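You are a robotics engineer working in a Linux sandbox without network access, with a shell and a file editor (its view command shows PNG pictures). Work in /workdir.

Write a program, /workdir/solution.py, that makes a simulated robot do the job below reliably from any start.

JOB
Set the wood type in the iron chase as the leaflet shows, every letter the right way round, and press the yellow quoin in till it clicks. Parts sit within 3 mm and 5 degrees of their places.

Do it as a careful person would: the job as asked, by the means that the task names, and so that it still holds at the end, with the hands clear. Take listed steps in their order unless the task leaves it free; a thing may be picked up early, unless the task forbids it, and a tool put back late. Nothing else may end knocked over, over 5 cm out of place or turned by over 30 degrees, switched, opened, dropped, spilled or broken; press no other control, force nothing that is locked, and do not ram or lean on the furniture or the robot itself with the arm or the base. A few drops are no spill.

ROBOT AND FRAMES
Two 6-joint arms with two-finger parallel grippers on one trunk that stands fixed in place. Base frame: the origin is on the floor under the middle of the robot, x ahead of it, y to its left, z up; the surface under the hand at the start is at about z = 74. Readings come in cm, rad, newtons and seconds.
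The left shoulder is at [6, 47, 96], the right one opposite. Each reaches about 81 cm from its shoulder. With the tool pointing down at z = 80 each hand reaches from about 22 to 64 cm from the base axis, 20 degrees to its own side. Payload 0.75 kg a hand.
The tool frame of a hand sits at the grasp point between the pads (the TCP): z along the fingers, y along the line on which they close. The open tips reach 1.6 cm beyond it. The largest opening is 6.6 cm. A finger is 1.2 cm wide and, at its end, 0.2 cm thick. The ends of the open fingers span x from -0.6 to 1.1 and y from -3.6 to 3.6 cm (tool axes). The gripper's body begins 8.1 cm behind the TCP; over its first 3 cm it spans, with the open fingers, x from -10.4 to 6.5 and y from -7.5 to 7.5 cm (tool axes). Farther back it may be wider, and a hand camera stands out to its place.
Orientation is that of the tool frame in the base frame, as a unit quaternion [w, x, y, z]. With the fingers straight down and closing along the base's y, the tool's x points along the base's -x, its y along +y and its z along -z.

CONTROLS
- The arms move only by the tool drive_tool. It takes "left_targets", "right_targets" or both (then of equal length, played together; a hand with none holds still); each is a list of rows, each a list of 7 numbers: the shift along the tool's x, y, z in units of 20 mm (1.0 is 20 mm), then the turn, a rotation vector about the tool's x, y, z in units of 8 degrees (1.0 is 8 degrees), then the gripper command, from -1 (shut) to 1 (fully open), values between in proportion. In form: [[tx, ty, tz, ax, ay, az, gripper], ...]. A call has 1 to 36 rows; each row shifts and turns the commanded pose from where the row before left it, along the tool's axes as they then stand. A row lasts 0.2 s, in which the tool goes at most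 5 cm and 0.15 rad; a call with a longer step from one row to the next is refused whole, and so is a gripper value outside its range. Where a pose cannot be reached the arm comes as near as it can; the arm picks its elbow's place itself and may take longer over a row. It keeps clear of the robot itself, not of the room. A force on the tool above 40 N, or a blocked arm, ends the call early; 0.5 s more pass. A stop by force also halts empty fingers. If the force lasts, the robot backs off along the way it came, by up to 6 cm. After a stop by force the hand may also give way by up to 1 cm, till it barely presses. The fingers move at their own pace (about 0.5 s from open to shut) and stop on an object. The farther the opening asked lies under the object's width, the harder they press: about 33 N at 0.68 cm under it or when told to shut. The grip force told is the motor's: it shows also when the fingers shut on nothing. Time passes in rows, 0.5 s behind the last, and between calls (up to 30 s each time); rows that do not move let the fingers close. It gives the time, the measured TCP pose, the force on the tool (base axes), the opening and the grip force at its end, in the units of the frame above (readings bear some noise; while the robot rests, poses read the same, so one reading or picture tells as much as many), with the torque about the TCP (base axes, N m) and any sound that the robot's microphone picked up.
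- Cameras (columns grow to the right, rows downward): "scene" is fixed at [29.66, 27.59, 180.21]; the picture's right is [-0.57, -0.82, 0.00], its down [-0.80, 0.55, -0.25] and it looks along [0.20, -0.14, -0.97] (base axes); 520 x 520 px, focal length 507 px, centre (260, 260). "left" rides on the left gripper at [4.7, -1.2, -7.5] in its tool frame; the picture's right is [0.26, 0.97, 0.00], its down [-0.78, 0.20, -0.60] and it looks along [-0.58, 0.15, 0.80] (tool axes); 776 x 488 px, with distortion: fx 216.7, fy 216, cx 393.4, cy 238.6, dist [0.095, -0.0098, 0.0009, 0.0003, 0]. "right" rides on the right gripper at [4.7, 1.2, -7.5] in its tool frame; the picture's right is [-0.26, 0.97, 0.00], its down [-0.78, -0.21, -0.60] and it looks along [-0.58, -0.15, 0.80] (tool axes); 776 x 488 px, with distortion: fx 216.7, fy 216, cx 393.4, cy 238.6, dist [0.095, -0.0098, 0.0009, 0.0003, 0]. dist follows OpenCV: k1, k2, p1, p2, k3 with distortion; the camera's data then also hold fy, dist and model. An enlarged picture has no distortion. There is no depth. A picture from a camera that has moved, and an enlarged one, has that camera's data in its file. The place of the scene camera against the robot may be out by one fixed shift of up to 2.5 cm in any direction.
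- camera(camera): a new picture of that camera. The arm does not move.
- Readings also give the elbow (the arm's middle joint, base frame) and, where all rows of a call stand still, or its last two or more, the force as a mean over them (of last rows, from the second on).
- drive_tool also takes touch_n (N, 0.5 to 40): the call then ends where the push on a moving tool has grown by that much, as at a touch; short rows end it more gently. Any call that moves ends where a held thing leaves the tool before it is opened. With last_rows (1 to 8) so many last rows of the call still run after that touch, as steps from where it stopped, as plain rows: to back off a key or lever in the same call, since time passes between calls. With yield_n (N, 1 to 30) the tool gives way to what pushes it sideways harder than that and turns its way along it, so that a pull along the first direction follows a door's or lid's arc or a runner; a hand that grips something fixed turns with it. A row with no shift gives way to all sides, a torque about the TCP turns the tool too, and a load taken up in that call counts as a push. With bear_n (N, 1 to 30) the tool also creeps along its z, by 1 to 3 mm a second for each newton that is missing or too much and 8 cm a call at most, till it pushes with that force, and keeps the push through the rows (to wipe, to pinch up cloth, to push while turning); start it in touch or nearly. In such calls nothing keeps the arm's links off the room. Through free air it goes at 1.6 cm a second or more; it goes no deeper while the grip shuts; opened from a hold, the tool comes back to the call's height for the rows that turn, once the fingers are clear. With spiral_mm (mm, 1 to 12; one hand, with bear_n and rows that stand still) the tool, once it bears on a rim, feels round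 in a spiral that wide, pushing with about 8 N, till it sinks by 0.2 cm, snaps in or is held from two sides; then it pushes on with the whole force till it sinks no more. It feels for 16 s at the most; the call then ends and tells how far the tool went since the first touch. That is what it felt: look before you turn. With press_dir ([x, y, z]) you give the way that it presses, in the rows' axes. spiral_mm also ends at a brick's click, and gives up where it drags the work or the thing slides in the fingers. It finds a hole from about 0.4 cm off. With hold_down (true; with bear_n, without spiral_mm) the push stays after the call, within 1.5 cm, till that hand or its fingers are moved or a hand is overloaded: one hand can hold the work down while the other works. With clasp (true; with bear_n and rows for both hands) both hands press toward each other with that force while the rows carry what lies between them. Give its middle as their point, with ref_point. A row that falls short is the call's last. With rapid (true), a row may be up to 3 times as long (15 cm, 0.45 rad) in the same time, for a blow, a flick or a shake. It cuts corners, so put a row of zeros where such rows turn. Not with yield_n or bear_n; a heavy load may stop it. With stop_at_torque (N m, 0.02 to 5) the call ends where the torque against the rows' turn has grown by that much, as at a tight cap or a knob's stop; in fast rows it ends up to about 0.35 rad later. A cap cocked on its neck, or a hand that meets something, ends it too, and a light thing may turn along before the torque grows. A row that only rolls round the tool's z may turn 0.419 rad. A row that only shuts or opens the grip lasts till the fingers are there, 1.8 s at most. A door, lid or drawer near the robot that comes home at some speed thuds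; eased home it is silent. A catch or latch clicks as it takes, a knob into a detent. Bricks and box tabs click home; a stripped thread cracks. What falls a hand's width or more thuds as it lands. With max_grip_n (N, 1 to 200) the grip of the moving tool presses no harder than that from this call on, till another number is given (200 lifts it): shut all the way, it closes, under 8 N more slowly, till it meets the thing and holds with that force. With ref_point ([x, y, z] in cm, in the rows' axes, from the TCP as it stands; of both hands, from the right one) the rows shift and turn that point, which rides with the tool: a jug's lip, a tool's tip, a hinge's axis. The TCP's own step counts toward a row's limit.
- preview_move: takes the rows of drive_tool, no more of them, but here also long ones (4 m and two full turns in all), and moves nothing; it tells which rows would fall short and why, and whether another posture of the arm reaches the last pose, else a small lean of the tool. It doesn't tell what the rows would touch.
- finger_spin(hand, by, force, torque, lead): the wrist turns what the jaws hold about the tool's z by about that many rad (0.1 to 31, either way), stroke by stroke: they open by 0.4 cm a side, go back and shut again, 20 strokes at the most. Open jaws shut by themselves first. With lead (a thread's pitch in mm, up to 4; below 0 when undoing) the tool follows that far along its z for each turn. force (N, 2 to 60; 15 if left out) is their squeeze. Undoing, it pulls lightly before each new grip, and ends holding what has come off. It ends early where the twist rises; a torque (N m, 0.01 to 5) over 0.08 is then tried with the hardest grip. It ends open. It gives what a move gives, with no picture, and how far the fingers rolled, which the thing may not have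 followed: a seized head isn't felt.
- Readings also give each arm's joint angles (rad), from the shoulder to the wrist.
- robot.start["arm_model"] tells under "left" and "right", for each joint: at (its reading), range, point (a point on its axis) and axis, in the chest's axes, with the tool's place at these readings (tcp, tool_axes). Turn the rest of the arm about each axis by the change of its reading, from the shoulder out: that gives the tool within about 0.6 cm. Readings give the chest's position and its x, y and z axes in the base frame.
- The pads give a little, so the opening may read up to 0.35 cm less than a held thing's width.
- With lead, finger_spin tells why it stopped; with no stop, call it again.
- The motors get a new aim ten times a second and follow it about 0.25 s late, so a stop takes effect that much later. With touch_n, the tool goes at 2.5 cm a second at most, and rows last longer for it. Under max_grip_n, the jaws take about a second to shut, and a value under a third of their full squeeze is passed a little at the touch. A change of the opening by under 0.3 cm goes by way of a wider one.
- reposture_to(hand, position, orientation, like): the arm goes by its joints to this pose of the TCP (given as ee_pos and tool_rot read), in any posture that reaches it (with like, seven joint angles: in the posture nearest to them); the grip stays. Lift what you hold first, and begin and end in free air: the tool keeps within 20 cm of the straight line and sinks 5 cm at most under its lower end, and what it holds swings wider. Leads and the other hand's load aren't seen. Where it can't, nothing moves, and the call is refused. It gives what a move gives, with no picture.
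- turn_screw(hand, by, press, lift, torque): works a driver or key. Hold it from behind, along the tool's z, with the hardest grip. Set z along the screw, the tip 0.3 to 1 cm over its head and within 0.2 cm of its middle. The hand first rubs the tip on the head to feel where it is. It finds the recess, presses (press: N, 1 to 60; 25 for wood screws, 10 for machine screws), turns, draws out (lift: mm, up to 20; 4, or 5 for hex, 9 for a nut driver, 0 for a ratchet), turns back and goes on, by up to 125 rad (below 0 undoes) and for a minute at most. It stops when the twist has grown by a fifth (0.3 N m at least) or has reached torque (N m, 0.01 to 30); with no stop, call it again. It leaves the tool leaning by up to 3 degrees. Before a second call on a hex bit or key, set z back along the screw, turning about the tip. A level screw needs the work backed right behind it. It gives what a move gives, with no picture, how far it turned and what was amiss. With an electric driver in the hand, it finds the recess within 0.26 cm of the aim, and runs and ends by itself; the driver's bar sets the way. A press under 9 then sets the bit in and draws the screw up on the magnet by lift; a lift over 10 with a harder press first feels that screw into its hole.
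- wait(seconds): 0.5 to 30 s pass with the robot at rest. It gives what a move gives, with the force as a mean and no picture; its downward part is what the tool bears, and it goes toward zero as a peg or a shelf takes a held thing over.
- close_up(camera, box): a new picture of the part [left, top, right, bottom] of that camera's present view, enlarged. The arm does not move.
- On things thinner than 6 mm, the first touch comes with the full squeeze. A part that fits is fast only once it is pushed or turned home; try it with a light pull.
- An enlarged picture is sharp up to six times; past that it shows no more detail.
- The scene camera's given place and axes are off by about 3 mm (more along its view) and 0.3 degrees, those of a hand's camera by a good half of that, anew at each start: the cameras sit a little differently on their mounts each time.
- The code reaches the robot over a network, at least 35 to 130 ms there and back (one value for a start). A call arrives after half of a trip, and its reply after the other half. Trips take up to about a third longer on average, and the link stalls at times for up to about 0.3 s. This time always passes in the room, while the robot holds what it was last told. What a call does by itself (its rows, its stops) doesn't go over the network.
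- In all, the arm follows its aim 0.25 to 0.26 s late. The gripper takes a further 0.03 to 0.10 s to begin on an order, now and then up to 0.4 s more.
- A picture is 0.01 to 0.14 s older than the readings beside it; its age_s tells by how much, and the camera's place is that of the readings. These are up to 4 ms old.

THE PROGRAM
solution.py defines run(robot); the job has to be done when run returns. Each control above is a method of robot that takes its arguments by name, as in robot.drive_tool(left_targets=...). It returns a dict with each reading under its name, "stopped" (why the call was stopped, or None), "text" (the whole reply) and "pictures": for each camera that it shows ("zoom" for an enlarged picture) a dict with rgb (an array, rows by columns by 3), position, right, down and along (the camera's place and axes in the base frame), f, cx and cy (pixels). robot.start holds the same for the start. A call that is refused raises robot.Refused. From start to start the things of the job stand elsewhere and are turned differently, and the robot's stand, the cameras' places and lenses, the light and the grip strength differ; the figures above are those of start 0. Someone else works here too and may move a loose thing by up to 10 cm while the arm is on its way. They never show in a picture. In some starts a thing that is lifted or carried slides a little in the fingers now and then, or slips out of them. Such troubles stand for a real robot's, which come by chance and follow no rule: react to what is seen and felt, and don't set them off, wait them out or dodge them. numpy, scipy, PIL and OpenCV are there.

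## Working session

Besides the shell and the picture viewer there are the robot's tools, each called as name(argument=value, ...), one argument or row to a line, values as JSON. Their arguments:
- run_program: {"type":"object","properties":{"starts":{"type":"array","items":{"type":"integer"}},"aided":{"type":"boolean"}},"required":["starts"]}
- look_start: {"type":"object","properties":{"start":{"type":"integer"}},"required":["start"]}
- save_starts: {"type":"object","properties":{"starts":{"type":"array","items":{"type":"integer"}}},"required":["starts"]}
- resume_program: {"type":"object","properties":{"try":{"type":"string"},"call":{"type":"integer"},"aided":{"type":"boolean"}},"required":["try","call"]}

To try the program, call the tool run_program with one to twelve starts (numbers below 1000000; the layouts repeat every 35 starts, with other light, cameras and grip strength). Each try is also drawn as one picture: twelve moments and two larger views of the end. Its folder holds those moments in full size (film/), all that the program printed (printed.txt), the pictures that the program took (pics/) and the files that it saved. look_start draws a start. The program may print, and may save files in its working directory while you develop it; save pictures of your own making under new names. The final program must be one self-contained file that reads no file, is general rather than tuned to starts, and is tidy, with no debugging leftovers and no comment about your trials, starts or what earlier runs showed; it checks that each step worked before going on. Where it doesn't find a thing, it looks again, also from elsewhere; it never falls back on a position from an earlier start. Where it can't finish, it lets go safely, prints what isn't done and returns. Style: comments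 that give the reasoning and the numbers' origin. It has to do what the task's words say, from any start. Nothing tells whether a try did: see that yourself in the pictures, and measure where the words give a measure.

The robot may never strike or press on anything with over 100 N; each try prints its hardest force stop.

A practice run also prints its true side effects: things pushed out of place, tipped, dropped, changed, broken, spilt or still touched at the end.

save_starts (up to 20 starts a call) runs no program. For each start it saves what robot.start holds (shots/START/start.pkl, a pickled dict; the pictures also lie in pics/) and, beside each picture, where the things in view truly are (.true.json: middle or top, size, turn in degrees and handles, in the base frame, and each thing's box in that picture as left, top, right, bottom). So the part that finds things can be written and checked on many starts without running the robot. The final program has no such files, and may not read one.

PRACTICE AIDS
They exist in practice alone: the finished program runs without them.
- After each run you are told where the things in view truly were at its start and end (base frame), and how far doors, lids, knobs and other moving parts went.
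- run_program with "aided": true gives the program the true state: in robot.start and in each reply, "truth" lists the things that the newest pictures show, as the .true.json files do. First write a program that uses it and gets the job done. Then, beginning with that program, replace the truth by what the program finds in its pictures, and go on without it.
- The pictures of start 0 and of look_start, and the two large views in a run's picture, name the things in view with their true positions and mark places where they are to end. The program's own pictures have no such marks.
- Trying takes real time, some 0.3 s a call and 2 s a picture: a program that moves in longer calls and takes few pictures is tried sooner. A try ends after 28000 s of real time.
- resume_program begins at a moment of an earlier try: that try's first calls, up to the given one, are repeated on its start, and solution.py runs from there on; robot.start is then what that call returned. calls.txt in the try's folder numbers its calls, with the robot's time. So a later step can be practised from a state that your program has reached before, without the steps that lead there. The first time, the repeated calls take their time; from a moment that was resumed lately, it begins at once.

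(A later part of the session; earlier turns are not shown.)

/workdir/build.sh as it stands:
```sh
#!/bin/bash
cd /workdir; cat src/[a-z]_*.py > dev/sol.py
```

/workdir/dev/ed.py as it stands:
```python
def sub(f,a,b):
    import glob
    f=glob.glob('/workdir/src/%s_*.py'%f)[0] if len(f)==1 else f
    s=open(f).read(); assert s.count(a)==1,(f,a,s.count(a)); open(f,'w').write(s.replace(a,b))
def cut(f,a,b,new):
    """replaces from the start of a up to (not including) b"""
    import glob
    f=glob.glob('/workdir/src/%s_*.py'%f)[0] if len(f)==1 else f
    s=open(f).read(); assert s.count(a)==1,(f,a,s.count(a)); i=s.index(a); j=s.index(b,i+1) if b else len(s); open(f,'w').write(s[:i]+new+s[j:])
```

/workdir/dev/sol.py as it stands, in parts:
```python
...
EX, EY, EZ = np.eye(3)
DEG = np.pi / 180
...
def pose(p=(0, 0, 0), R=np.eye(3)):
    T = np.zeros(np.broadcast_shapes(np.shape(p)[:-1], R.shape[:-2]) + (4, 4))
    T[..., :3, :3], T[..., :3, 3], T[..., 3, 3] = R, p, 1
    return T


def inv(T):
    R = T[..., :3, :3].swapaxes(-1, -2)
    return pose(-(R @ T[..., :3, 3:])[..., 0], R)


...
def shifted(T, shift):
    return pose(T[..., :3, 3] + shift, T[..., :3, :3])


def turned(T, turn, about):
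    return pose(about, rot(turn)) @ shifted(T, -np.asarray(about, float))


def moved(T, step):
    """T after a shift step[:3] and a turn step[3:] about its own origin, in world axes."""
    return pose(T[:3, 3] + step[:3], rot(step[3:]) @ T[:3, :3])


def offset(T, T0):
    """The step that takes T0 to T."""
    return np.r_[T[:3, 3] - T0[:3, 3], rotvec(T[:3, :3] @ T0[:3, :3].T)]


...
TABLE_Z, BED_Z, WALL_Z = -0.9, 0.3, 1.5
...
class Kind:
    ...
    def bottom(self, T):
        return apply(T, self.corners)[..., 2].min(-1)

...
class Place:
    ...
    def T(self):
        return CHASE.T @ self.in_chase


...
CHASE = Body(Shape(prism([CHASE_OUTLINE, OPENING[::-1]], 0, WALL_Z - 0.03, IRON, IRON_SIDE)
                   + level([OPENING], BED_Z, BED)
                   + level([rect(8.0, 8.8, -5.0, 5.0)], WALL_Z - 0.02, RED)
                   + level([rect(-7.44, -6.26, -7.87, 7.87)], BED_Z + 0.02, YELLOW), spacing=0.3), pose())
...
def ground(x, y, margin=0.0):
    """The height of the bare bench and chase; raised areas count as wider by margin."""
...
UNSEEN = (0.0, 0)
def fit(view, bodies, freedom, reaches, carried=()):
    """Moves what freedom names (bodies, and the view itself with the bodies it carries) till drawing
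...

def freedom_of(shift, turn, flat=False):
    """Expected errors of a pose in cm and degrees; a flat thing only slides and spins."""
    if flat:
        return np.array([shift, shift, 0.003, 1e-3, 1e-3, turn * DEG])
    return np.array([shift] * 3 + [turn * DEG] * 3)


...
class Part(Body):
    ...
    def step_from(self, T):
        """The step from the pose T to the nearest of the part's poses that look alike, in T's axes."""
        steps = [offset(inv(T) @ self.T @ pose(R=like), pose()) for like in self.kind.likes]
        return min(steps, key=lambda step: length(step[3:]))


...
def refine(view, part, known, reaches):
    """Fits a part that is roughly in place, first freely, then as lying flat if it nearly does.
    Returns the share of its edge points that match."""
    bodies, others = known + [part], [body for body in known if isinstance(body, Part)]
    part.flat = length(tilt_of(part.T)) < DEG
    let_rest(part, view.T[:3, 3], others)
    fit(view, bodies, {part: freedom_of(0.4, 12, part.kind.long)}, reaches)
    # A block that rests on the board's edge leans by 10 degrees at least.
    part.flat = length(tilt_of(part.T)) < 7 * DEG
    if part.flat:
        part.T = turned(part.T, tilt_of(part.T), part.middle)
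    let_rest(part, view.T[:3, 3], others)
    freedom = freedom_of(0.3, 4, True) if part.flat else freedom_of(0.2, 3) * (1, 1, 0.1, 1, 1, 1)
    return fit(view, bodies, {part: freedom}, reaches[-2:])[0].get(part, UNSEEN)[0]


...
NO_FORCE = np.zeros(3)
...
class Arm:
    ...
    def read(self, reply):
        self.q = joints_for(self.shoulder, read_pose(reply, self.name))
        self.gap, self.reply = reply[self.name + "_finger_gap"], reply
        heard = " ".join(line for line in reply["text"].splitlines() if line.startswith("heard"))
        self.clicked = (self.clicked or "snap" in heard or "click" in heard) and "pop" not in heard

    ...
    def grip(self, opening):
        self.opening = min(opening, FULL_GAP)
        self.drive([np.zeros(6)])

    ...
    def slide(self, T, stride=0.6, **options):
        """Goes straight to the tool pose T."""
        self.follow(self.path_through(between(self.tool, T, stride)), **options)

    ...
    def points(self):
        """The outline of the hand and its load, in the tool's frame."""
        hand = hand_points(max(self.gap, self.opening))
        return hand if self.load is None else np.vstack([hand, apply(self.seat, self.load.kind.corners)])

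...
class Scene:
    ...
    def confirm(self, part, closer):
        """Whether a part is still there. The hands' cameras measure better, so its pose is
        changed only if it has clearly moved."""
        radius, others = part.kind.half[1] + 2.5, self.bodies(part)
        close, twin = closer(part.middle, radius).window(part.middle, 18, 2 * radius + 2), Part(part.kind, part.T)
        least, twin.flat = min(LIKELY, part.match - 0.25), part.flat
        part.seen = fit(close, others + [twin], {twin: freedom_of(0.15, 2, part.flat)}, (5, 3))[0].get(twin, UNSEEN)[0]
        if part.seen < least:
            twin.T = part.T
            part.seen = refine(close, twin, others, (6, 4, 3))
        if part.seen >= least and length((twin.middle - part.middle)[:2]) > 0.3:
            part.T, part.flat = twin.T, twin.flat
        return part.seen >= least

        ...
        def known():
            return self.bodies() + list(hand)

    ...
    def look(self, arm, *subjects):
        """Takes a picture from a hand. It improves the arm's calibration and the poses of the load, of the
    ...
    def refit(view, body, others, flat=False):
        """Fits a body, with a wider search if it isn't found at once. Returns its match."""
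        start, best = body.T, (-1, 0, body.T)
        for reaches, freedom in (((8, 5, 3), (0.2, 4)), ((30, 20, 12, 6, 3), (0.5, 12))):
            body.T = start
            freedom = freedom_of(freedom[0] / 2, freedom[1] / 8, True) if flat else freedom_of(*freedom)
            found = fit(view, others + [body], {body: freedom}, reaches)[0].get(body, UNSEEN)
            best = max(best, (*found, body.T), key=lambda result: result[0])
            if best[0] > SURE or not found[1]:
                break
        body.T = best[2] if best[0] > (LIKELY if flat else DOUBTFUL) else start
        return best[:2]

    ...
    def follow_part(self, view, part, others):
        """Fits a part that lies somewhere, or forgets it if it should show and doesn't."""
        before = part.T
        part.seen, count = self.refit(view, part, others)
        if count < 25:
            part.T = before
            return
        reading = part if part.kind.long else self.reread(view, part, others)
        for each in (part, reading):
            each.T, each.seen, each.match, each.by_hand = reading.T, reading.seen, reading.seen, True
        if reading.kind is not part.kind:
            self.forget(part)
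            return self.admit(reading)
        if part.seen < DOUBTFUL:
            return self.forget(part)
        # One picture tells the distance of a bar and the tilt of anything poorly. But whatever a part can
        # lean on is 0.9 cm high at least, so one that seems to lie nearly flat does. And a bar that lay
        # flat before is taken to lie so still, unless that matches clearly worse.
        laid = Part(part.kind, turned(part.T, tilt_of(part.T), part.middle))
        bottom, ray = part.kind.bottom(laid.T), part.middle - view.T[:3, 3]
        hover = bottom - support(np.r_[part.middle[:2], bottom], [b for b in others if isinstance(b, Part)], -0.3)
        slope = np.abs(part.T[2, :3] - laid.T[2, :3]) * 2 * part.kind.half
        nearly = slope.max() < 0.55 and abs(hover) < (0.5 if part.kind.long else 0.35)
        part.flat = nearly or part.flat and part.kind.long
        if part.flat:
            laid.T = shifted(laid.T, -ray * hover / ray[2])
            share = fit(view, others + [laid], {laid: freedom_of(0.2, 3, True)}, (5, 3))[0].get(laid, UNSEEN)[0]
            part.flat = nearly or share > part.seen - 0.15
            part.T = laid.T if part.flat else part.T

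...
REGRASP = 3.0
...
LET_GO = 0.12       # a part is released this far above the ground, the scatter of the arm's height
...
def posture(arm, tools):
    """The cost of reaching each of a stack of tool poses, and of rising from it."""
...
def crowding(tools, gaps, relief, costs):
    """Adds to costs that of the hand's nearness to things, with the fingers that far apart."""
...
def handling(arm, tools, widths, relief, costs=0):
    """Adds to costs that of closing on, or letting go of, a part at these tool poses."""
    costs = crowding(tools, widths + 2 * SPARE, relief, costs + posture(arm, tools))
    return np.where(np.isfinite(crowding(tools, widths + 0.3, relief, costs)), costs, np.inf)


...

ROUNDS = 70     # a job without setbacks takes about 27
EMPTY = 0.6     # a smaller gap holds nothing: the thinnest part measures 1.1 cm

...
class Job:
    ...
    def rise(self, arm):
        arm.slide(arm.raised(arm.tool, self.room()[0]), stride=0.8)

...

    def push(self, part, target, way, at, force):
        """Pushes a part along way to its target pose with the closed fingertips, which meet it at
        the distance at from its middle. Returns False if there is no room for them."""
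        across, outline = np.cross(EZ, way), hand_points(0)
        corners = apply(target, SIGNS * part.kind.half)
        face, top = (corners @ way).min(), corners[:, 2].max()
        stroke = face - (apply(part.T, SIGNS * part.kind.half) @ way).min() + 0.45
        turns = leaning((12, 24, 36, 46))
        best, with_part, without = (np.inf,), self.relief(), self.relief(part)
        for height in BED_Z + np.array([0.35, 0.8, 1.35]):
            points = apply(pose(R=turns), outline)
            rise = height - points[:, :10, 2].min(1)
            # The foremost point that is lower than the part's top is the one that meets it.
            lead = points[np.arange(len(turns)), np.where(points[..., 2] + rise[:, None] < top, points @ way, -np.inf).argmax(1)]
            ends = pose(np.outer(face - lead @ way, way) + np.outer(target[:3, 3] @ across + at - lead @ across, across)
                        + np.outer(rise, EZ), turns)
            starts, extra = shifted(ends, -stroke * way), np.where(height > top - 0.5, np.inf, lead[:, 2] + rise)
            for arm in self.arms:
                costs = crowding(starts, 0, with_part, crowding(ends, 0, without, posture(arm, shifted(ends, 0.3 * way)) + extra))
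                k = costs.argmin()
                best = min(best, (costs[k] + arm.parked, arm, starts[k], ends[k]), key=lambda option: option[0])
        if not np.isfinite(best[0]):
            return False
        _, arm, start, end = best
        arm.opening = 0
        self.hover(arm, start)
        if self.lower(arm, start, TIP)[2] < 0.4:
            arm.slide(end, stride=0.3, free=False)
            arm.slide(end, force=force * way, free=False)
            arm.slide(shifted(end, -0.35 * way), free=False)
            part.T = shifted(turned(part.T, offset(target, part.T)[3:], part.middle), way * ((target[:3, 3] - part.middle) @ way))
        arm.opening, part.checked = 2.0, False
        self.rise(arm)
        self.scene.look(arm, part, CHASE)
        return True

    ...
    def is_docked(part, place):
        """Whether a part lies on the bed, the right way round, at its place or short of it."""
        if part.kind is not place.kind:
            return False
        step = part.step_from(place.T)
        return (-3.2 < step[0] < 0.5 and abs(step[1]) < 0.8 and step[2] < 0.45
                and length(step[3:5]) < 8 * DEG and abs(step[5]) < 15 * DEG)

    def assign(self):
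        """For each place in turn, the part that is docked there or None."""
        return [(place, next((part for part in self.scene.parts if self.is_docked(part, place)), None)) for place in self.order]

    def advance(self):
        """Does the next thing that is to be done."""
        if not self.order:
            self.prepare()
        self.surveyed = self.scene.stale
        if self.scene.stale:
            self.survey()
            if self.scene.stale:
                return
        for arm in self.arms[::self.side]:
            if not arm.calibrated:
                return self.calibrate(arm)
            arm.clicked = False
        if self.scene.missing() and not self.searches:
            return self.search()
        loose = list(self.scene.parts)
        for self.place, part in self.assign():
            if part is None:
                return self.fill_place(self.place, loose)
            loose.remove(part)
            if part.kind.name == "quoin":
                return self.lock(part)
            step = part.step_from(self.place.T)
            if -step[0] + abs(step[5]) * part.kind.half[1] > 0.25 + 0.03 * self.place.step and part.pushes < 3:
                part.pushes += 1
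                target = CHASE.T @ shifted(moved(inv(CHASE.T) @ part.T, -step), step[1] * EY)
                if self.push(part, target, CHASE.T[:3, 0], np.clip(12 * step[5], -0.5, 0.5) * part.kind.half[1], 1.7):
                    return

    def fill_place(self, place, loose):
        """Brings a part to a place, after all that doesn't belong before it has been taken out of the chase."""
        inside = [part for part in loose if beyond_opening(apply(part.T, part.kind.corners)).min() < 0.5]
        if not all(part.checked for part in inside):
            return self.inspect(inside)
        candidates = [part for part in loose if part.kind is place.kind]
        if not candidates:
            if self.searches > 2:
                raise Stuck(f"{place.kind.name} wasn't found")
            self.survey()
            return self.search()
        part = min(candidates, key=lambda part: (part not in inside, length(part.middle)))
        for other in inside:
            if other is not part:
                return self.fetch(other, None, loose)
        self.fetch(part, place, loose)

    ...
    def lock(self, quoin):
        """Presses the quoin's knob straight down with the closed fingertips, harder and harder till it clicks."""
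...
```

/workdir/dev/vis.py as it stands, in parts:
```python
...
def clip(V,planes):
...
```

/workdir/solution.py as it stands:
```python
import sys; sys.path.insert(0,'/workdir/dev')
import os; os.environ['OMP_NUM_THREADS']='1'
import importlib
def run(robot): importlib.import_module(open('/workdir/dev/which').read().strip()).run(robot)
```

```bash
cd /workdir; cat src/h_planner.py; cat dev/ed.py dev/names.py
```

```text
# ======================================================================================
# Choosing grasps. The far corners of the table and of the chase are reached only with the
# hand leaning toward its shoulder, and a hand can lean only about the line on which it
# closes. Where no one grasp serves both ends, the part is put down in between.
# Costs are in rough units of risk; what can't be done costs infinitely much.
# ======================================================================================

REGRASP = 3.0
SPARE = 0.5         # between a part and each open finger
PAD_GIVE = 0.15     # a held part is about this much wider than the gap reads
NUDGE = 1.0         # N with which a part is laid against another; the chase slides from about 3 N on
LET_GO = 0.12       # a part is released this far above the ground, the scatter of the arm's height


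class Relief:
    """The height of everything on the table. The hand comes and goes vertically, so it is clear
    all the way if it is above this at its lowest."""
    CELL, CORNER = 0.1, np.array([-45.0, -80.0])
    MARGINS = ((1, 0.0), (4, 0.08), (7, 0.2))       # cells sideways and cm upward
    COSTS = np.array([np.inf, 3.0, 0.8, 0.0])       # by the number of margins kept

    def __init__(self, parts, leaflet):
        heights = np.full((900, 1600), TABLE_Z, np.float32)
        pieces = [(rect(*BOARD), 0)] + [(outline @ CHASE.T[:2, :2].T + CHASE.T[:2, 3], top)
                                        for outline, top in ((CHASE_OUTLINE, WALL_Z), (OPENING, BED_Z))]
        boxes = [apply(part.T, middle + SIGNS * half) for part in parts for middle, half in part.kind.boxes]
        pieces += sorted(((box[:, :2], box[:, 2].max()) for box in boxes), key=lambda piece: piece[1])
        for outline, top in pieces:
            fill(heights, [cv2.convexHull(np.float32((outline - self.CORNER) / self.CELL)[:, ::-1].copy())], float(top))
        self.maps = [cv2.dilate(heights, cv2.getStructuringElement(cv2.MORPH_ELLIPSE, (2 * n + 1,) * 2)) + up
                     for n, up in self.MARGINS]
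        self.leaflet = leaflet

    def cells(self, points):
        rows, columns = (((points[..., k] - self.CORNER[k]) / self.CELL + 0.5).astype(np.int32) for k in (0, 1))
        return np.clip(rows, 0, 899) * 1600 + np.clip(columns, 0, 1599)

    def heights(self, points, margin):
        return self.maps[margin].take(self.cells(points))

    def cost(self, points):
        """For each of a stack of outlines."""
        depth = np.full(len(points), -np.inf)
        near = self.leaflet.depth(points[:, 0]) > -20
        depth[near] = self.leaflet.depth(points[near]).max(-1)
        cells = self.cells(points)
        return self.COSTS[sum((points[..., 2] > heights.take(cells)).all(-1) & (depth < -0.3 - 0.5 * k)
                              for k, heights in enumerate(self.maps))]


class Holds:
    """Ways to hold a part: the tool's poses in its frame, the widths held, and their costs."""

    def __init__(self, T, widths, costs):
        self.T, self.widths, self.costs = np.array(T), np.array(widths), np.array(costs)


def hold_at(closing, lean, point, straight=-EZ):
    """The tool's pose with the fingertips about a point, leaning by so many degrees from straight."""
    angle = np.asarray(lean)[..., None] * DEG
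    straight = unit(straight - closing * (closing @ straight)[..., None])
    z = straight * np.cos(angle) + np.cross(closing, straight) * np.sin(angle)
    return pose(point, np.stack([np.cross(closing, z), closing, z], -1)) @ pose(-TIP)


def list_holds(kind):
    """The holds that are square to a part: those in its middle, and those followed by the others."""
    central, aside = [], []
    middle, half = kind.boxes[-1 if kind.name == "quoin" else 0]
    # The lowest that a fingertip may come, above the part's bottom. On a block it has to pass over the
    # chase's wall or a strip. The quoin fills its gap, so it can only be held by the knob.
    lowest = {"strip": 0.35, "quoin": QUOIN[2] + 0.3}.get(kind.name, WALL_Z - BED_Z) - kind.half[2]
    for axis, sign in itertools.product(np.nonzero(half < 2.5)[0], (1, -1)):
        closing, across, width = sign * np.eye(3)[axis], np.eye(3)[1 - axis % 2], 2 * half[axis]
        room = half @ across - 0.75
        for lean in (-50, -44, -37, -30, -20, -10, 0, 10, 20, 30, 37, 44, 50) if axis < 2 else ():
            point = (lowest + TIP_HALF * abs(np.sin(lean * DEG))) * EZ
            central.append((hold_at(closing, lean, point), width, 0))
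            shifts = (-room, room) if room < 5 else (-5, -2.5, 2.5, 5) if abs(lean) < 40 else ()
            aside += [(hold_at(closing, lean, point + shift * across), width, 0.9 * abs(shift) / max(room, 0.5))
                      for shift in shifts]
        if not kind.long:
            # Held at half its height, a block can be turned over from one face to the next.
            central += [(hold_at(closing, lean, middle, EX if axis == 2 else -EZ), width, 1 + 2 * (axis == 2))
                        for lean in range(-180, 180, 15)]
    return Holds(*zip(*central)), Holds(*zip(*central, *aside))


HOLDS = {kind: list_holds(kind) for kind in KINDS.values()}


def awkward_holds(part):
    """The last resort, for a part that lies far out, aslant or hemmed in: the fingers close askew or
    tipped, with one of them nearly touching, or less deep. They either square the part up or pinch its edges."""
    R, half = part.T[:3, :3], part.kind.half
    normals = [sign * R[:, axis] for axis in range(3) for sign in (1, -1) if half[axis] < 2.5 and abs(R[2, axis]) < 0.75]
    askews, shifts = ((0, 8), (0, 3, 5.5)) if part.kind.long else ((0, 12, 24, 36), (0, 0.5 * half[:2].min()))
    options = (np.union1d(values, np.negative(values)) for values in (askews, (0, 9), range(0, 56, 5), shifts, (0, 0.25)))
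    which, askew, tipped, lean, shift, side, up = (
        grid.ravel() for grid in np.meshgrid(range(len(normals)), *options, (0, 0.45)))
    x, y, z = np.array(normals)[which].T
    heading, slope = np.arctan2(y, x) + askew * DEG, np.arcsin(z) + tipped * DEG
    closing = np.c_[np.cos(heading) * np.cos(slope), np.sin(heading) * np.cos(slope), np.sin(slope)]
    along = unit(np.cross(EZ, closing))
    if part.kind.long:
        along = R[:, 1] * np.sign(along @ R[:, 1])[:, None]
    widths = 2 * np.abs(closing @ R) @ np.where(half < 2.5, half, TIP_HALF) - 0.8 * np.abs(side)
    height = up - 0.15 + TIP_HALF * np.abs(np.sin(lean * DEG)) + (widths / 2 + SPARE) * np.abs(np.sin(tipped * DEG)) / 2
    points = part.middle + shift[:, None] * along + side[:, None] * closing + height[:, None] * EZ
    costs = np.abs(askew) / 10 + np.abs(tipped) / 9 + np.abs(shift) / max(shifts) + 3 * np.abs(side) + 3 * up
    # The tips have to stay under the top edge, and away from the knob of a quoin that isn't upright.
    usable = (height < half[2] - 0.15) & ((shift != 0) | (part.kind.name != "quoin") | part.upright)
    return Holds(inv(part.T) @ hold_at(closing, lean, points)[usable], widths[usable], costs[usable])


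def posture(arm, tools):
    """The cost of reaching each of a stack of tool poses, and of rising from it."""
    costs, use = np.full(tools.shape[:-2], np.inf), tools[..., 2, 2] < -0.55
    tools = tools[use]
    # Staying where it is counts in a pose's favour, so that a closer look doesn't overturn a plan for nothing.
    costs[use] = (arm.strain(tools) + arm.strain(shifted(tools, 3.5 * EZ)) + 3.0 * (1 + tools[:, 2, 2])
                  - 0.8 * arm.is_over(tools))
    return costs


def crowding(tools, gaps, relief, costs):
    """Adds to costs that of the hand's nearness to things, with the fingers that far apart."""
    costs, gaps, usable = costs.copy(), np.broadcast_to(gaps, costs.shape), np.argwhere(np.isfinite(costs))
    for first in range(0, len(usable), 2000):
        use = tuple(usable[first:first + 2000].T)
        costs[use] += relief.cost(apply(np.float32(tools[use]), np.float32(hand_points(gaps[use]))))
    return costs


def handling(arm, tools, widths, relief, costs=0):
    """Adds to costs that of closing on, or letting go of, a part at these tool poses."""
    costs = crowding(tools, widths + 2 * SPARE, relief, costs + posture(arm, tools))
    return np.where(np.isfinite(crowding(tools, widths + 0.3, relief, costs)), costs, np.inf)


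def resting_places(kind, relief, faces, in_chase):
    """Poses in which a part could be put down in the open, with any of these faces up."""
    spots = [(x, y, 0) for x in np.arange(-17.5, 9, 1.5) for y in np.arange(-28.5, 29, 1.5)]
    spots = np.array([(x, y, ground(x, y)) for x, y, _ in spots if ground(x, y) == 0 or in_chase and ground(x, y) == BED_Z])
    spots = spots[np.argsort(length(spots - (-12, 0, 0)), kind="stable")]
    outline = np.array([(x, y, 0) for x in (-1, 0, 1) for y in np.linspace(-1, 1, 15 if kind.long else 3)])
    outline = outline * (kind.half + 0.3 if kind.long else max(kind.half))
    poses = []
    for spin in rot(np.outer(np.arange(0, 360 / (2 if kind.name == "strip" else 1), 30) * DEG, EZ)):
        heights = relief.heights(spots[:, None] + outline @ spin.T, 2)
        free = spots[np.abs(heights - spots[:, 2:] - Relief.MARGINS[2][1]).max(1) < 0.05]
        for _ in range(24 if len(faces) == 1 else 10):
            if len(free):
                for R in spin @ faces:
                    poses.append(pose(free[0] + EZ * (LET_GO - (kind.corners @ R.T)[:, 2].min()), R))
                free = free[length(free - free[0]) > (5 if len(faces) == 1 else 9)]
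    return np.array(poses).reshape(-1, 4, 4)


class Berth:
    """The ways to bring a part to its place. side (1 or -1) is the way along y that its row is packed.
    A way lists the part's poses with the force on the way to each; the fingers open at the last."""

    def __init__(self, place, side, relief):
        self.place, self.side, self.relief = place, side, relief
        kind, self.ways, costs = place.kind, [], []
        home = shifted(place.in_chase, (0, 0.1 * side, 0))
        if kind.name == "quoin":
            options = [(0, 0, 0, 0)]
        elif kind.long:
            # A finger has to fit between the strip and the row before it; the strip is pushed home after.
            options = [(back, tilt, LET_GO, 1.5 * (back - 1.5) + tilt / 5) for back in (1.5, 2.0, 2.5) for tilt in (0, 10)]
        else:
            # Out of reach otherwise, a block is tipped back a little, or left short and pushed home.
            options = [(back, tilt, lift, (2.5 + back) * (back > 0) + tilt / 4 + 6 * (lift - LET_GO))
                       for back in (0, 1.0, 1.7, 2.4) for tilt in (0, 8, 15) for lift in (LET_GO, 0.35, 0.6)]
        for back, tilt, lift, cost in options:
            T = shifted(home, (-back, 0, lift))
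            way = self.way_in(turned(T, -tilt * DEG * EY, apply(T, kind.half * (-1, 0, -1))), back == 0)
            for like in kind.likes if way else ():
                self.ways.append([(CHASE.T @ T @ pose(R=like), CHASE.T[:3, :3] @ force) for T, force in way])
                costs.append(cost)
        self.costs = np.array(costs)

    def is_free(self, T):
        half = self.place.kind.half
        bottom = [(x, y, -1) for x in np.linspace(-1, 1, 5) for y in np.linspace(-1, 1, 25 if half[1] > 5 else 7)]
        points = apply(CHASE.T @ T, bottom * half)
        return (points[:, 2] > self.relief.heights(points, 1)).all()

    def way_in(self, T, snug):
        """There are only 2 mm to spare in the chase, less than the arm's scatter, so a part comes down
        well clear and is then pressed against what it is to lie beside."""
        kind, along = self.place.kind, self.side * EY
        ahead, aside = NUDGE * EX * snug, NUDGE * along
        if kind.name == "quoin":
            # Its low end dips in first. Row 3 stands above the wall, so the quoin can be laid against that.
            tipped = shifted(turned(T, -self.side * 5 * DEG * EX, T[:3, 3]), 0.75 * EZ - 0.5 * along)
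            above = shifted(T, (WALL_Z - BED_Z + 0.35) * EZ - 0.5 * along)
            return [(shifted(above, -0.6 * EX), NO_FORCE), (shifted(above, 0.15 * EX), 1.5 * ahead),
                    (shifted(tipped, 0.15 * EX + 0.55 * EZ), ahead), (shifted(tipped, 0.15 * EX + 0.55 * EZ + 0.5 * along), ahead + aside),
                    (shifted(T, 0.15 * EX + 0.4 * EZ), 0.6 * (ahead + aside))]
        if kind.long:
            tipped = shifted(turned(T, -self.side * 6 * DEG * EX, T[:3, 3]), 1.05 * EZ)
            return [(shifted(tipped, -0.6 * along), NO_FORCE), (tipped, aside), (T, 0.7 * aside)]
        shifts = sorted(itertools.product((0.5, 0.75, 1.0), (0.5, 0.75, 1.0, 1.3)), key=sum)
        for dx, dy in shifts:
            entry = shifted(T, -dx * EX * snug - dy * along + 0.1 * EZ)
            if self.is_free(entry):
                return [(entry, NO_FORCE), (T, ahead + aside)]
        # The last block of a row starts above the wall and slides down along its neighbour.
        rise = WALL_Z + 0.4 - kind.bottom(T)
        for dy in (0.5, 0.75, 1.0, 1.3, 1.7):
            short = shifted(T, -0.45 * EX * snug)
            entry = shifted(short, rise * EZ - dy * along)
            if self.is_free(entry):
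                return [(entry, NO_FORCE), (shifted(short, rise * EZ), 1.3 * aside), (short, aside), (T, ahead + 0.5 * aside)]
        return None

    def best_ways(self, arm, holds, widths):
        """For each hold, the cost and the number of its best way."""
        best, which = np.full(len(holds), np.inf), np.zeros(len(holds), int)
        for k in np.argsort(self.costs):
            # Among many holds, those that are good enough or hopeless aren't tried further.
            use = np.nonzero(((best > self.costs[k] + 1) | (len(holds) == 1)) & (best.min() > self.costs[k] - REGRASP))[0]
            if not len(use):
                break
            first, last = (self.ways[k][n][0] @ holds[use] for n in (0, -1))
            costs = handling(arm, last, widths[use], self.relief, self.costs[k])
            costs = (2 * costs + crowding(first, widths[use], self.relief, posture(arm, first) + self.costs[k])) / 3
            which[use[costs < best[use]]] = k
            best[use] = np.minimum(best[use], costs)
        return best, which


class Route:
    """The cheapest chain of grasps that takes a part to a place or, with none, just out of the way."""

    def __init__(self, arms, part, relief, berth=None):
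        self.arms, self.part, self.relief, self.berth = arms, part, relief, berth
        self.central, self.holds = HOLDS[part.kind]
        self.rests = self.to_come = None
        self.onward = np.full((len(arms), len(self.holds.T)), np.inf)      # what is left to pay with each hold
        if berth:
            self.onward = np.array([berth.best_ways(arm, self.holds.T, self.holds.widths)[0] for arm in arms])
        if not berth or self.cheapest(self.holds, self.onward)[0] > self.onward.min() + REGRASP + 0.5:
            self.add_rests()

    def add_rests(self):
        faces = rot(UPRIGHT + (ON_SIDE[:4] if not (self.part.upright or self.part.kind.long) else []))
        self.rests = resting_places(self.part.kind, self.relief, faces, self.berth is not None)
        self.to_come = np.zeros(0)
        if not len(self.rests):
            return
        tools, onward = self.rests[:, None] @ self.central.T, self.onward[:, :len(self.central.T)]
        costs = np.array([handling(arm, tools, self.central.widths, self.relief) for arm in self.arms])
        detour = 0.03 * (length(self.rests[:, :3, 3] - self.part.middle) + length(self.rests[:, :3, 3]))
        for _ in range(3):
            if self.berth:
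                self.to_come = detour + REGRASP + (costs + onward[:, None] + self.central.costs).min((0, 2))
            else:
                by_chase = beyond_opening(self.rests[:, :3, 3]) < 8
                self.to_come = detour + 4 * (1 - self.rests[:, 2, 2]) + 4 * by_chase
            np.minimum(onward, (costs + self.to_come[:, None]).min(1), out=onward)

    def cheapest(self, holds, onward):
        costs = np.array([handling(arm, self.part.T @ holds.T, holds.widths, self.relief) + 0.5 * arm.parked
                          for arm in self.arms]) + holds.costs + onward
        for T in self.part.failed:
            costs += REGRASP * ((holds.T[:, :3, :3] * T[:3, :3]).sum((1, 2)) > 1 + 2 * np.cos(16 * DEG))
        which, k = np.unravel_index(costs.argmin(), costs.shape)
        return costs.min(), self.arms[which], holds.T[k], holds.widths[k]

    def grasp(self):
        """The cost, arm, hold and width of the best grasp on the part as it lies now."""
        best = self.cheapest(self.holds, self.onward)
        if best[0] > 4 * REGRASP:
            awkward = self.cheapest(awkward_holds(self.part), self.onward.min() + 3 * REGRASP)
            best = min(best, awkward, key=lambda grasp: grasp[0])
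        return best

    def way_down(self, arm, firm):
        """The best way to put down what an arm holds, as it is seen to hold it, or None.
        Only a firm hold will do for the berth."""
        tool, width, best = inv(arm.seat)[None], np.array([arm.gap + PAD_GIVE]), (np.inf, None)
        if self.berth and firm:
            cost, which = self.berth.best_ways(arm, tool, width)
            best = (cost[0], self.berth.ways[which[0]]) if np.isfinite(cost[0]) else best
        if self.rests is None and best[0] > 2 * REGRASP:
            self.add_rests()
        # A part that hangs badly in the fingers is let go aslant, and falls flat from there.
        for tilts in (UPRIGHT, LEANS, 2 * np.array(LEANS)) if self.rests is not None and len(self.rests) else ():
            for tilt in tilts if tilts is UPRIGHT or best[1] is None else ():
                rests = pose(self.rests[:, :3, 3], rot(tilt) @ self.rests[:, :3, :3])
                rests = shifted(rests, np.outer(self.part.kind.bottom(self.rests) - self.part.kind.bottom(rests), EZ))
                costs = handling(arm, rests @ tool, width, self.relief) + self.to_come + rests[:, 2, 3] - self.rests[:, 2, 3]
                if costs.min() < best[0]:
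                    best = (costs.min(), [(rests[costs.argmin()], NO_FORCE)])
        return best[1]
def sub(f,a,b):
    import glob
    f=glob.glob('/workdir/src/%s_*.py'%f)[0] if len(f)==1 else f
    s=open(f).read(); assert s.count(a)==1,(f,a,s.count(a)); open(f,'w').write(s.replace(a,b))
def cut(f,a,b,new):
    """replaces from the start of a up to (not including) b"""
    import glob
    f=glob.glob('/workdir/src/%s_*.py'%f)[0] if len(f)==1 else f
    s=open(f).read(); assert s.count(a)==1,(f,a,s.count(a)); i=s.index(a); j=s.index(b,i+1) if b else len(s); open(f,'w').write(s[:i]+new+s[j:])
import symtable, builtins, ast, sys, re
f=sys.argv[1] if len(sys.argv)>1 else '/workdir/dev/sol.py'
src=open(f).read(); top=symtable.symtable(src,f,'exec'); G={s.get_name() for s in top.get_symbols() if s.is_assigned() or s.is_imported() or s.is_namespace()}
used=set()
def walk(t):
    for s in t.get_symbols():
        n=s.get_name()
        if s.is_global() and s.is_referenced(): 
            used.add(n)
            if n not in G and not hasattr(builtins,n): print('undefined',n,'in',t.get_name())
        if t is not top and t.get_type()=='function' and s.is_local():
            if n in G: print('shadows',n,'in',t.get_name())
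    for c in t.get_children(): walk(c)
walk(top)
print('unused globals',[n for n in G if len(re.findall(r'\b%s\b'%n,src))<2])
tree=ast.parse(src); attrs={n.attr for n in ast.walk(tree) if isinstance(n,ast.Attribute)}
print('unused methods',[m.name for c in tree.body if isinstance(c,ast.ClassDef) for m in c.body if isinstance(m,ast.FunctionDef) and m.name not in attrs and not m.name.startswith('__')])
print('long lines',sum(len(l)>120 for l in src.split('\n')))
```

```bash
cd /workdir/dev; python3 - <<'E'
from ed import *
sub('i','''        arm.opening, part.checked = 2.0, False
        self.rise(arm)
        self.scene.look(arm, part, CHASE)
''','''        # The fingers open for the camera only once they are out, or they would wedge the rows apart.
        self.rise(arm)
        arm.grip(2.0)
        part.checked = False
        self.scene.look(arm, part, CHASE)
''')
cut('i','''        loose = list(self.scene.parts)
        for self.place, part in self.assign():''','    def fill_place','''        loose, docked = list(self.scene.parts), self.assign()
        # A strip that is pushed takes all before it along.
        behind = max((place.step for place, part in docked if part and part.kind.name == "strip"), default=0)
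        for self.place, part in docked:
            if part is None:
                return self.fill_place(self.place, loose)
            loose.remove(part)
            if part.kind.name == "quoin":
                return self.lock(part)
            if self.place.step >= behind and self.push_home(part, self.place):
                return

    def push_home(self, part, place):
        """Pushes a part that is short of its place or askew; an askew one where it lags. Returns whether it did."""
        step, half = part.step_from(place.T), part.kind.half[1]
        if -step[0] + abs(step[5]) * half < 0.25 + 0.03 * place.step or part.pushes > 2:
            return False
        part.pushes += 1
        target = CHASE.T @ shifted(moved(inv(CHASE.T) @ part.T, -step), step[1] * EY)
        return self.push(part, target, CHASE.T[:3, 0], np.clip(12 * step[5], -0.5, 0.5) * half)

''')
sub('i','def push(self, part, target, way, at, force):','def push(self, part, target, way, at):')
sub('i','arm.slide(end, force=force * way, free=False)','arm.slide(end, force=SHOVE * way, free=False)')
sub('i','''ROUNDS = 70     # a job without setbacks takes about 27
''','''ROUNDS = 90     # a job without setbacks takes about 27
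SHOVE = 1.7     # N: enough to slide a row and its strip, too little to slide the chase
''')
sub('i','''            lead = points[np.arange(len(turns)), np.where(points[..., 2] + rise[:, None] < top, points @ way, -np.inf).argmax(1)]
            ends = pose(np.outer(face - lead @ way, way) + np.outer(target[:3, 3] @ across + at - lead @ across, across)
                        + np.outer(rise, EZ), turns)
            starts, extra = shifted(ends, -stroke * way), np.where(height > top - 0.5, np.inf, lead[:, 2] + rise)
            for arm in self.arms:
                costs = crowding(starts, 0, with_part, crowding(ends, 0, without, posture(arm, shifted(ends, 0.3 * way)) + extra))
''','''            foremost = np.where(points[..., 2] + rise[:, None] < top, points @ way, -np.inf).argmax(1)
            lead = points[np.arange(len(turns)), foremost]
            ends = pose(np.outer(face - lead @ way, way) + np.outer(target[:3, 3] @ across + at - lead @ across, across)
                        + np.outer(rise, EZ), turns)
            starts, extra = shifted(ends, -stroke * way), np.where(height > top - 0.5, np.inf, lead[:, 2] + rise)
            for arm in self.arms:
                costs = crowding(ends, 0, without, posture(arm, shifted(ends, 0.3 * way)) + extra)
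                costs = crowding(starts, 0, with_part, costs)
''')
sub('i','''            part.T = shifted(turned(part.T, offset(target, part.T)[3:], part.middle), way * ((target[:3, 3] - part.middle) @ way))
''','''            step = offset(target, part.T)
            part.T = moved(part.T, np.r_[way * (step[:3] @ way), step[3:]])
''')
sub('i','''        return [(place, next((part for part in self.scene.parts if self.is_docked(part, place)), None)) for place in self.order]
''','''        return [(place, next((part for part in self.scene.parts if self.is_docked(part, place)), None))
                for place in self.order]
''')
E
cd ..; ./build.sh; python3 dev/names.py | grep -v "shadows\|in top"; grep -n '.\{121,\}' src/*.py
```

```text
unused globals []
unused methods []
long lines 10
src/g_scene.py:67:            freedom = {wide: np.array([expected] * 3 + [0.005, 0.005, 0.02 * expected]), CHASE: freedom_of(0.03, 0.1, True)}
src/g_scene.py:159:                share, count = fit(close, known() + [part], {part: freedom_of(0.15, 2, True)}, (5, 3))[0].get(part, UNSEEN)
src/h_planner.py:97:    normals = [sign * R[:, axis] for axis in range(3) for sign in (1, -1) if half[axis] < 2.5 and abs(R[2, axis]) < 0.75]
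src/h_planner.py:99:    options = (np.union1d(values, np.negative(values)) for values in (askews, (0, 9), range(0, 56, 5), shifts, (0, 0.25)))
src/h_planner.py:145:    spots = np.array([(x, y, ground(x, y)) for x, y, _ in spots if ground(x, y) == 0 or in_chase and ground(x, y) == BED_Z])
src/h_planner.py:173:            options = [(back, tilt, LET_GO, 1.5 * (back - 1.5) + tilt / 5) for back in (1.5, 2.0, 2.5) for tilt in (0, 10)]
src/h_planner.py:202:                    (shifted(tipped, 0.15 * EX + 0.55 * EZ), ahead), (shifted(tipped, 0.15 * EX + 0.55 * EZ + 0.5 * along), ahead + aside),
src/h_planner.py:218:                return [(entry, NO_FORCE), (shifted(short, rise * EZ), 1.3 * aside), (short, aside), (T, ahead + 0.5 * aside)]
src/h_planner.py:226:            use = np.nonzero(((best > self.costs[k] + 1) | (len(holds) == 1)) & (best.min() > self.costs[k] - REGRASP))[0]
src/h_planner.py:297:                costs = handling(arm, rests @ tool, width, self.relief) + self.to_come + rests[:, 2, 3] - self.rests[:, 2, 3]
```

```bash
cd /workdir/dev; python3 - <<'E'
from ed import *
sub('g','''            freedom = {wide: np.array([expected] * 3 + [0.005, 0.005, 0.02 * expected]), CHASE: freedom_of(0.03, 0.1, True)}
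''','''            freedom = {wide: np.array([expected] * 3 + [0.005, 0.005, 0.02 * expected]),
                       CHASE: freedom_of(0.03, 0.1, True)}
''')
sub('g','''                share, count = fit(close, known() + [part], {part: freedom_of(0.15, 2, True)}, (5, 3))[0].get(part, UNSEEN)
''','''                share, count = fit_one(close, part, known(), freedom_of(0.15, 2, True), (5, 3))
''')
sub('g','''fit(close, others + [twin], {twin: freedom_of(0.15, 2, part.flat)}, (5, 3))[0].get(twin, UNSEEN)[0]''','''fit_one(close, twin, others, freedom_of(0.15, 2, part.flat), (5, 3))[0]''')
sub('g','''fit(view, others + [body], {body: freedom}, reaches)[0].get(body, UNSEEN)''','''fit_one(view, body, others, freedom, reaches)''')
sub('g','''fit(view, others + [laid], {laid: freedom_of(0.2, 3, True)}, (5, 3))[0].get(laid, UNSEEN)[0]''','''fit_one(view, laid, others, freedom_of(0.2, 3, True), (5, 3))[0]''')
sub('d','''    bodies, others = known + [part], [body for body in known if isinstance(body, Part)]
''','''    others = [body for body in known if isinstance(body, Part)]
''')
sub('d','''fit(view, bodies, {part: freedom_of(0.4, 12, part.kind.long)}, reaches)''','''fit_one(view, part, known, freedom_of(0.4, 12, part.kind.long), reaches)''')
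sub('d','''fit(view, bodies, {part: freedom}, reaches[-2:])[0].get(part, UNSEEN)[0]''','''fit_one(view, part, known, freedom, reaches[-2:])[0]''')
sub('c','''def freedom_of(shift''','''def fit_one(view, body, others, freedom, reaches):
    """Moves one body alone. Returns the share of its edge points that match, and their number."""
    return fit(view, others + [body], {body: freedom}, reaches)[0].get(body, UNSEEN)


def freedom_of(shift''')
sub('h','''    normals = [sign * R[:, axis] for axis in range(3) for sign in (1, -1) if half[axis] < 2.5 and abs(R[2, axis]) < 0.75]
''','''    normals = [sign * R[:, axis] for axis in range(3) for sign in (1, -1)
               if half[axis] < 2.5 and abs(R[2, axis]) < 0.75]
''')
sub('h','''    options = (np.union1d(values, np.negative(values)) for values in (askews, (0, 9), range(0, 56, 5), shifts, (0, 0.25)))
''','''    options = (np.union1d(values, np.negative(values))
               for values in (askews, (0, 9), range(0, 56, 5), shifts, (0, 0.25)))
''')
sub('h','''    spots = [(x, y, 0) for x in np.arange(-17.5, 9, 1.5) for y in np.arange(-28.5, 29, 1.5)]
    spots = np.array([(x, y, ground(x, y)) for x, y, _ in spots if ground(x, y) == 0 or in_chase and ground(x, y) == BED_Z])
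''','''    spots = [(x, y, ground(x, y)) for x in np.arange(-17.5, 9, 1.5) for y in np.arange(-28.5, 29, 1.5)]
    spots = np.array([spot for spot in spots if spot[2] == 0 or in_chase and spot[2] == BED_Z])
''')
sub('h','''            options = [(back, tilt, LET_GO, 1.5 * (back - 1.5) + tilt / 5) for back in (1.5, 2.0, 2.5) for tilt in (0, 10)]
''','''            options = [(back, tilt, LET_GO, 1.5 * (back - 1.5) + tilt / 5)
                       for back in (1.5, 2.0, 2.5) for tilt in (0, 10)]
''')
sub('h','''            tipped = shifted(turned(T, -self.side * 5 * DEG * EX, T[:3, 3]), 0.75 * EZ - 0.5 * along)
''','''            tipped = shifted(turned(T, -self.side * 5 * DEG * EX, T[:3, 3]), 0.15 * EX + 1.3 * EZ)
''')
sub('h','''                    (shifted(tipped, 0.15 * EX + 0.55 * EZ), ahead), (shifted(tipped, 0.15 * EX + 0.55 * EZ + 0.5 * along), ahead + aside),
''','''                    (shifted(tipped, -0.5 * along), ahead), (tipped, ahead + aside),
''')
sub('h','''                return [(entry, NO_FORCE), (shifted(short, rise * EZ), 1.3 * aside), (short, aside), (T, ahead + 0.5 * aside)]
''','''                return [(entry, NO_FORCE), (shifted(short, rise * EZ), 1.3 * aside),
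                        (short, aside), (T, ahead + 0.5 * aside)]
''')
sub('h','''            use = np.nonzero(((best > self.costs[k] + 1) | (len(holds) == 1)) & (best.min() > self.costs[k] - REGRASP))[0]
            if not len(use):
''','''            use = np.nonzero((best > self.costs[k] + 1) | (len(holds) == 1))[0]
            if not len(use) or best.min() <= self.costs[k] - REGRASP:
''')
sub('h','''                rests = shifted(rests, np.outer(self.part.kind.bottom(self.rests) - self.part.kind.bottom(rests), EZ))
                costs = handling(arm, rests @ tool, width, self.relief) + self.to_come + rests[:, 2, 3] - self.rests[:, 2, 3]
''','''                rise = self.part.kind.bottom(self.rests) - self.part.kind.bottom(rests)
                rests = shifted(rests, np.outer(rise, EZ))
                costs = handling(arm, rests @ tool, width, self.relief) + self.to_come + rise
''')
s=open('/workdir/src/a_geometry.py').read()
doc='''"""Sets the wood type in the iron chase and locks it with the quoin.

The leaflet's order is: the first row against the wall with the red bar, a strip, the second
row, a strip, the third row, and the quoin, which is pressed in till it clicks.

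The parts have 2 mm to spare in the chase, while the fingertips may lie a centimetre from where
they are read. So everything is measured against the bench itself: a model of the mat, the chase
and the parts is drawn into each picture and fitted to it. The scene camera tells roughly what
lies where. A hand's camera checks each grasp, each load and each part that has been set, and
every one of its pictures also refines that arm's calibration. The rest is left to touch: a part
comes down clear of its neighbours and is then laid against them.

Lengths are in cm, angles in rad unless multiplied by DEG, and forces in N.
"""
'''
open('/workdir/src/a_geometry.py','w').write(doc+s)
E
cd ..; ./build.sh; python3 dev/names.py | grep -v "shadows\|in top"; grep -n '.\{121,\}' src/*.py; cp solution.py dev/wrapper.py; cp dev/sol.py solution.py; python3 -c "import solution"; wc solution.py
```

```text
unused globals []
unused methods []
long lines 0
  2427  16323 124563 solution.py
```

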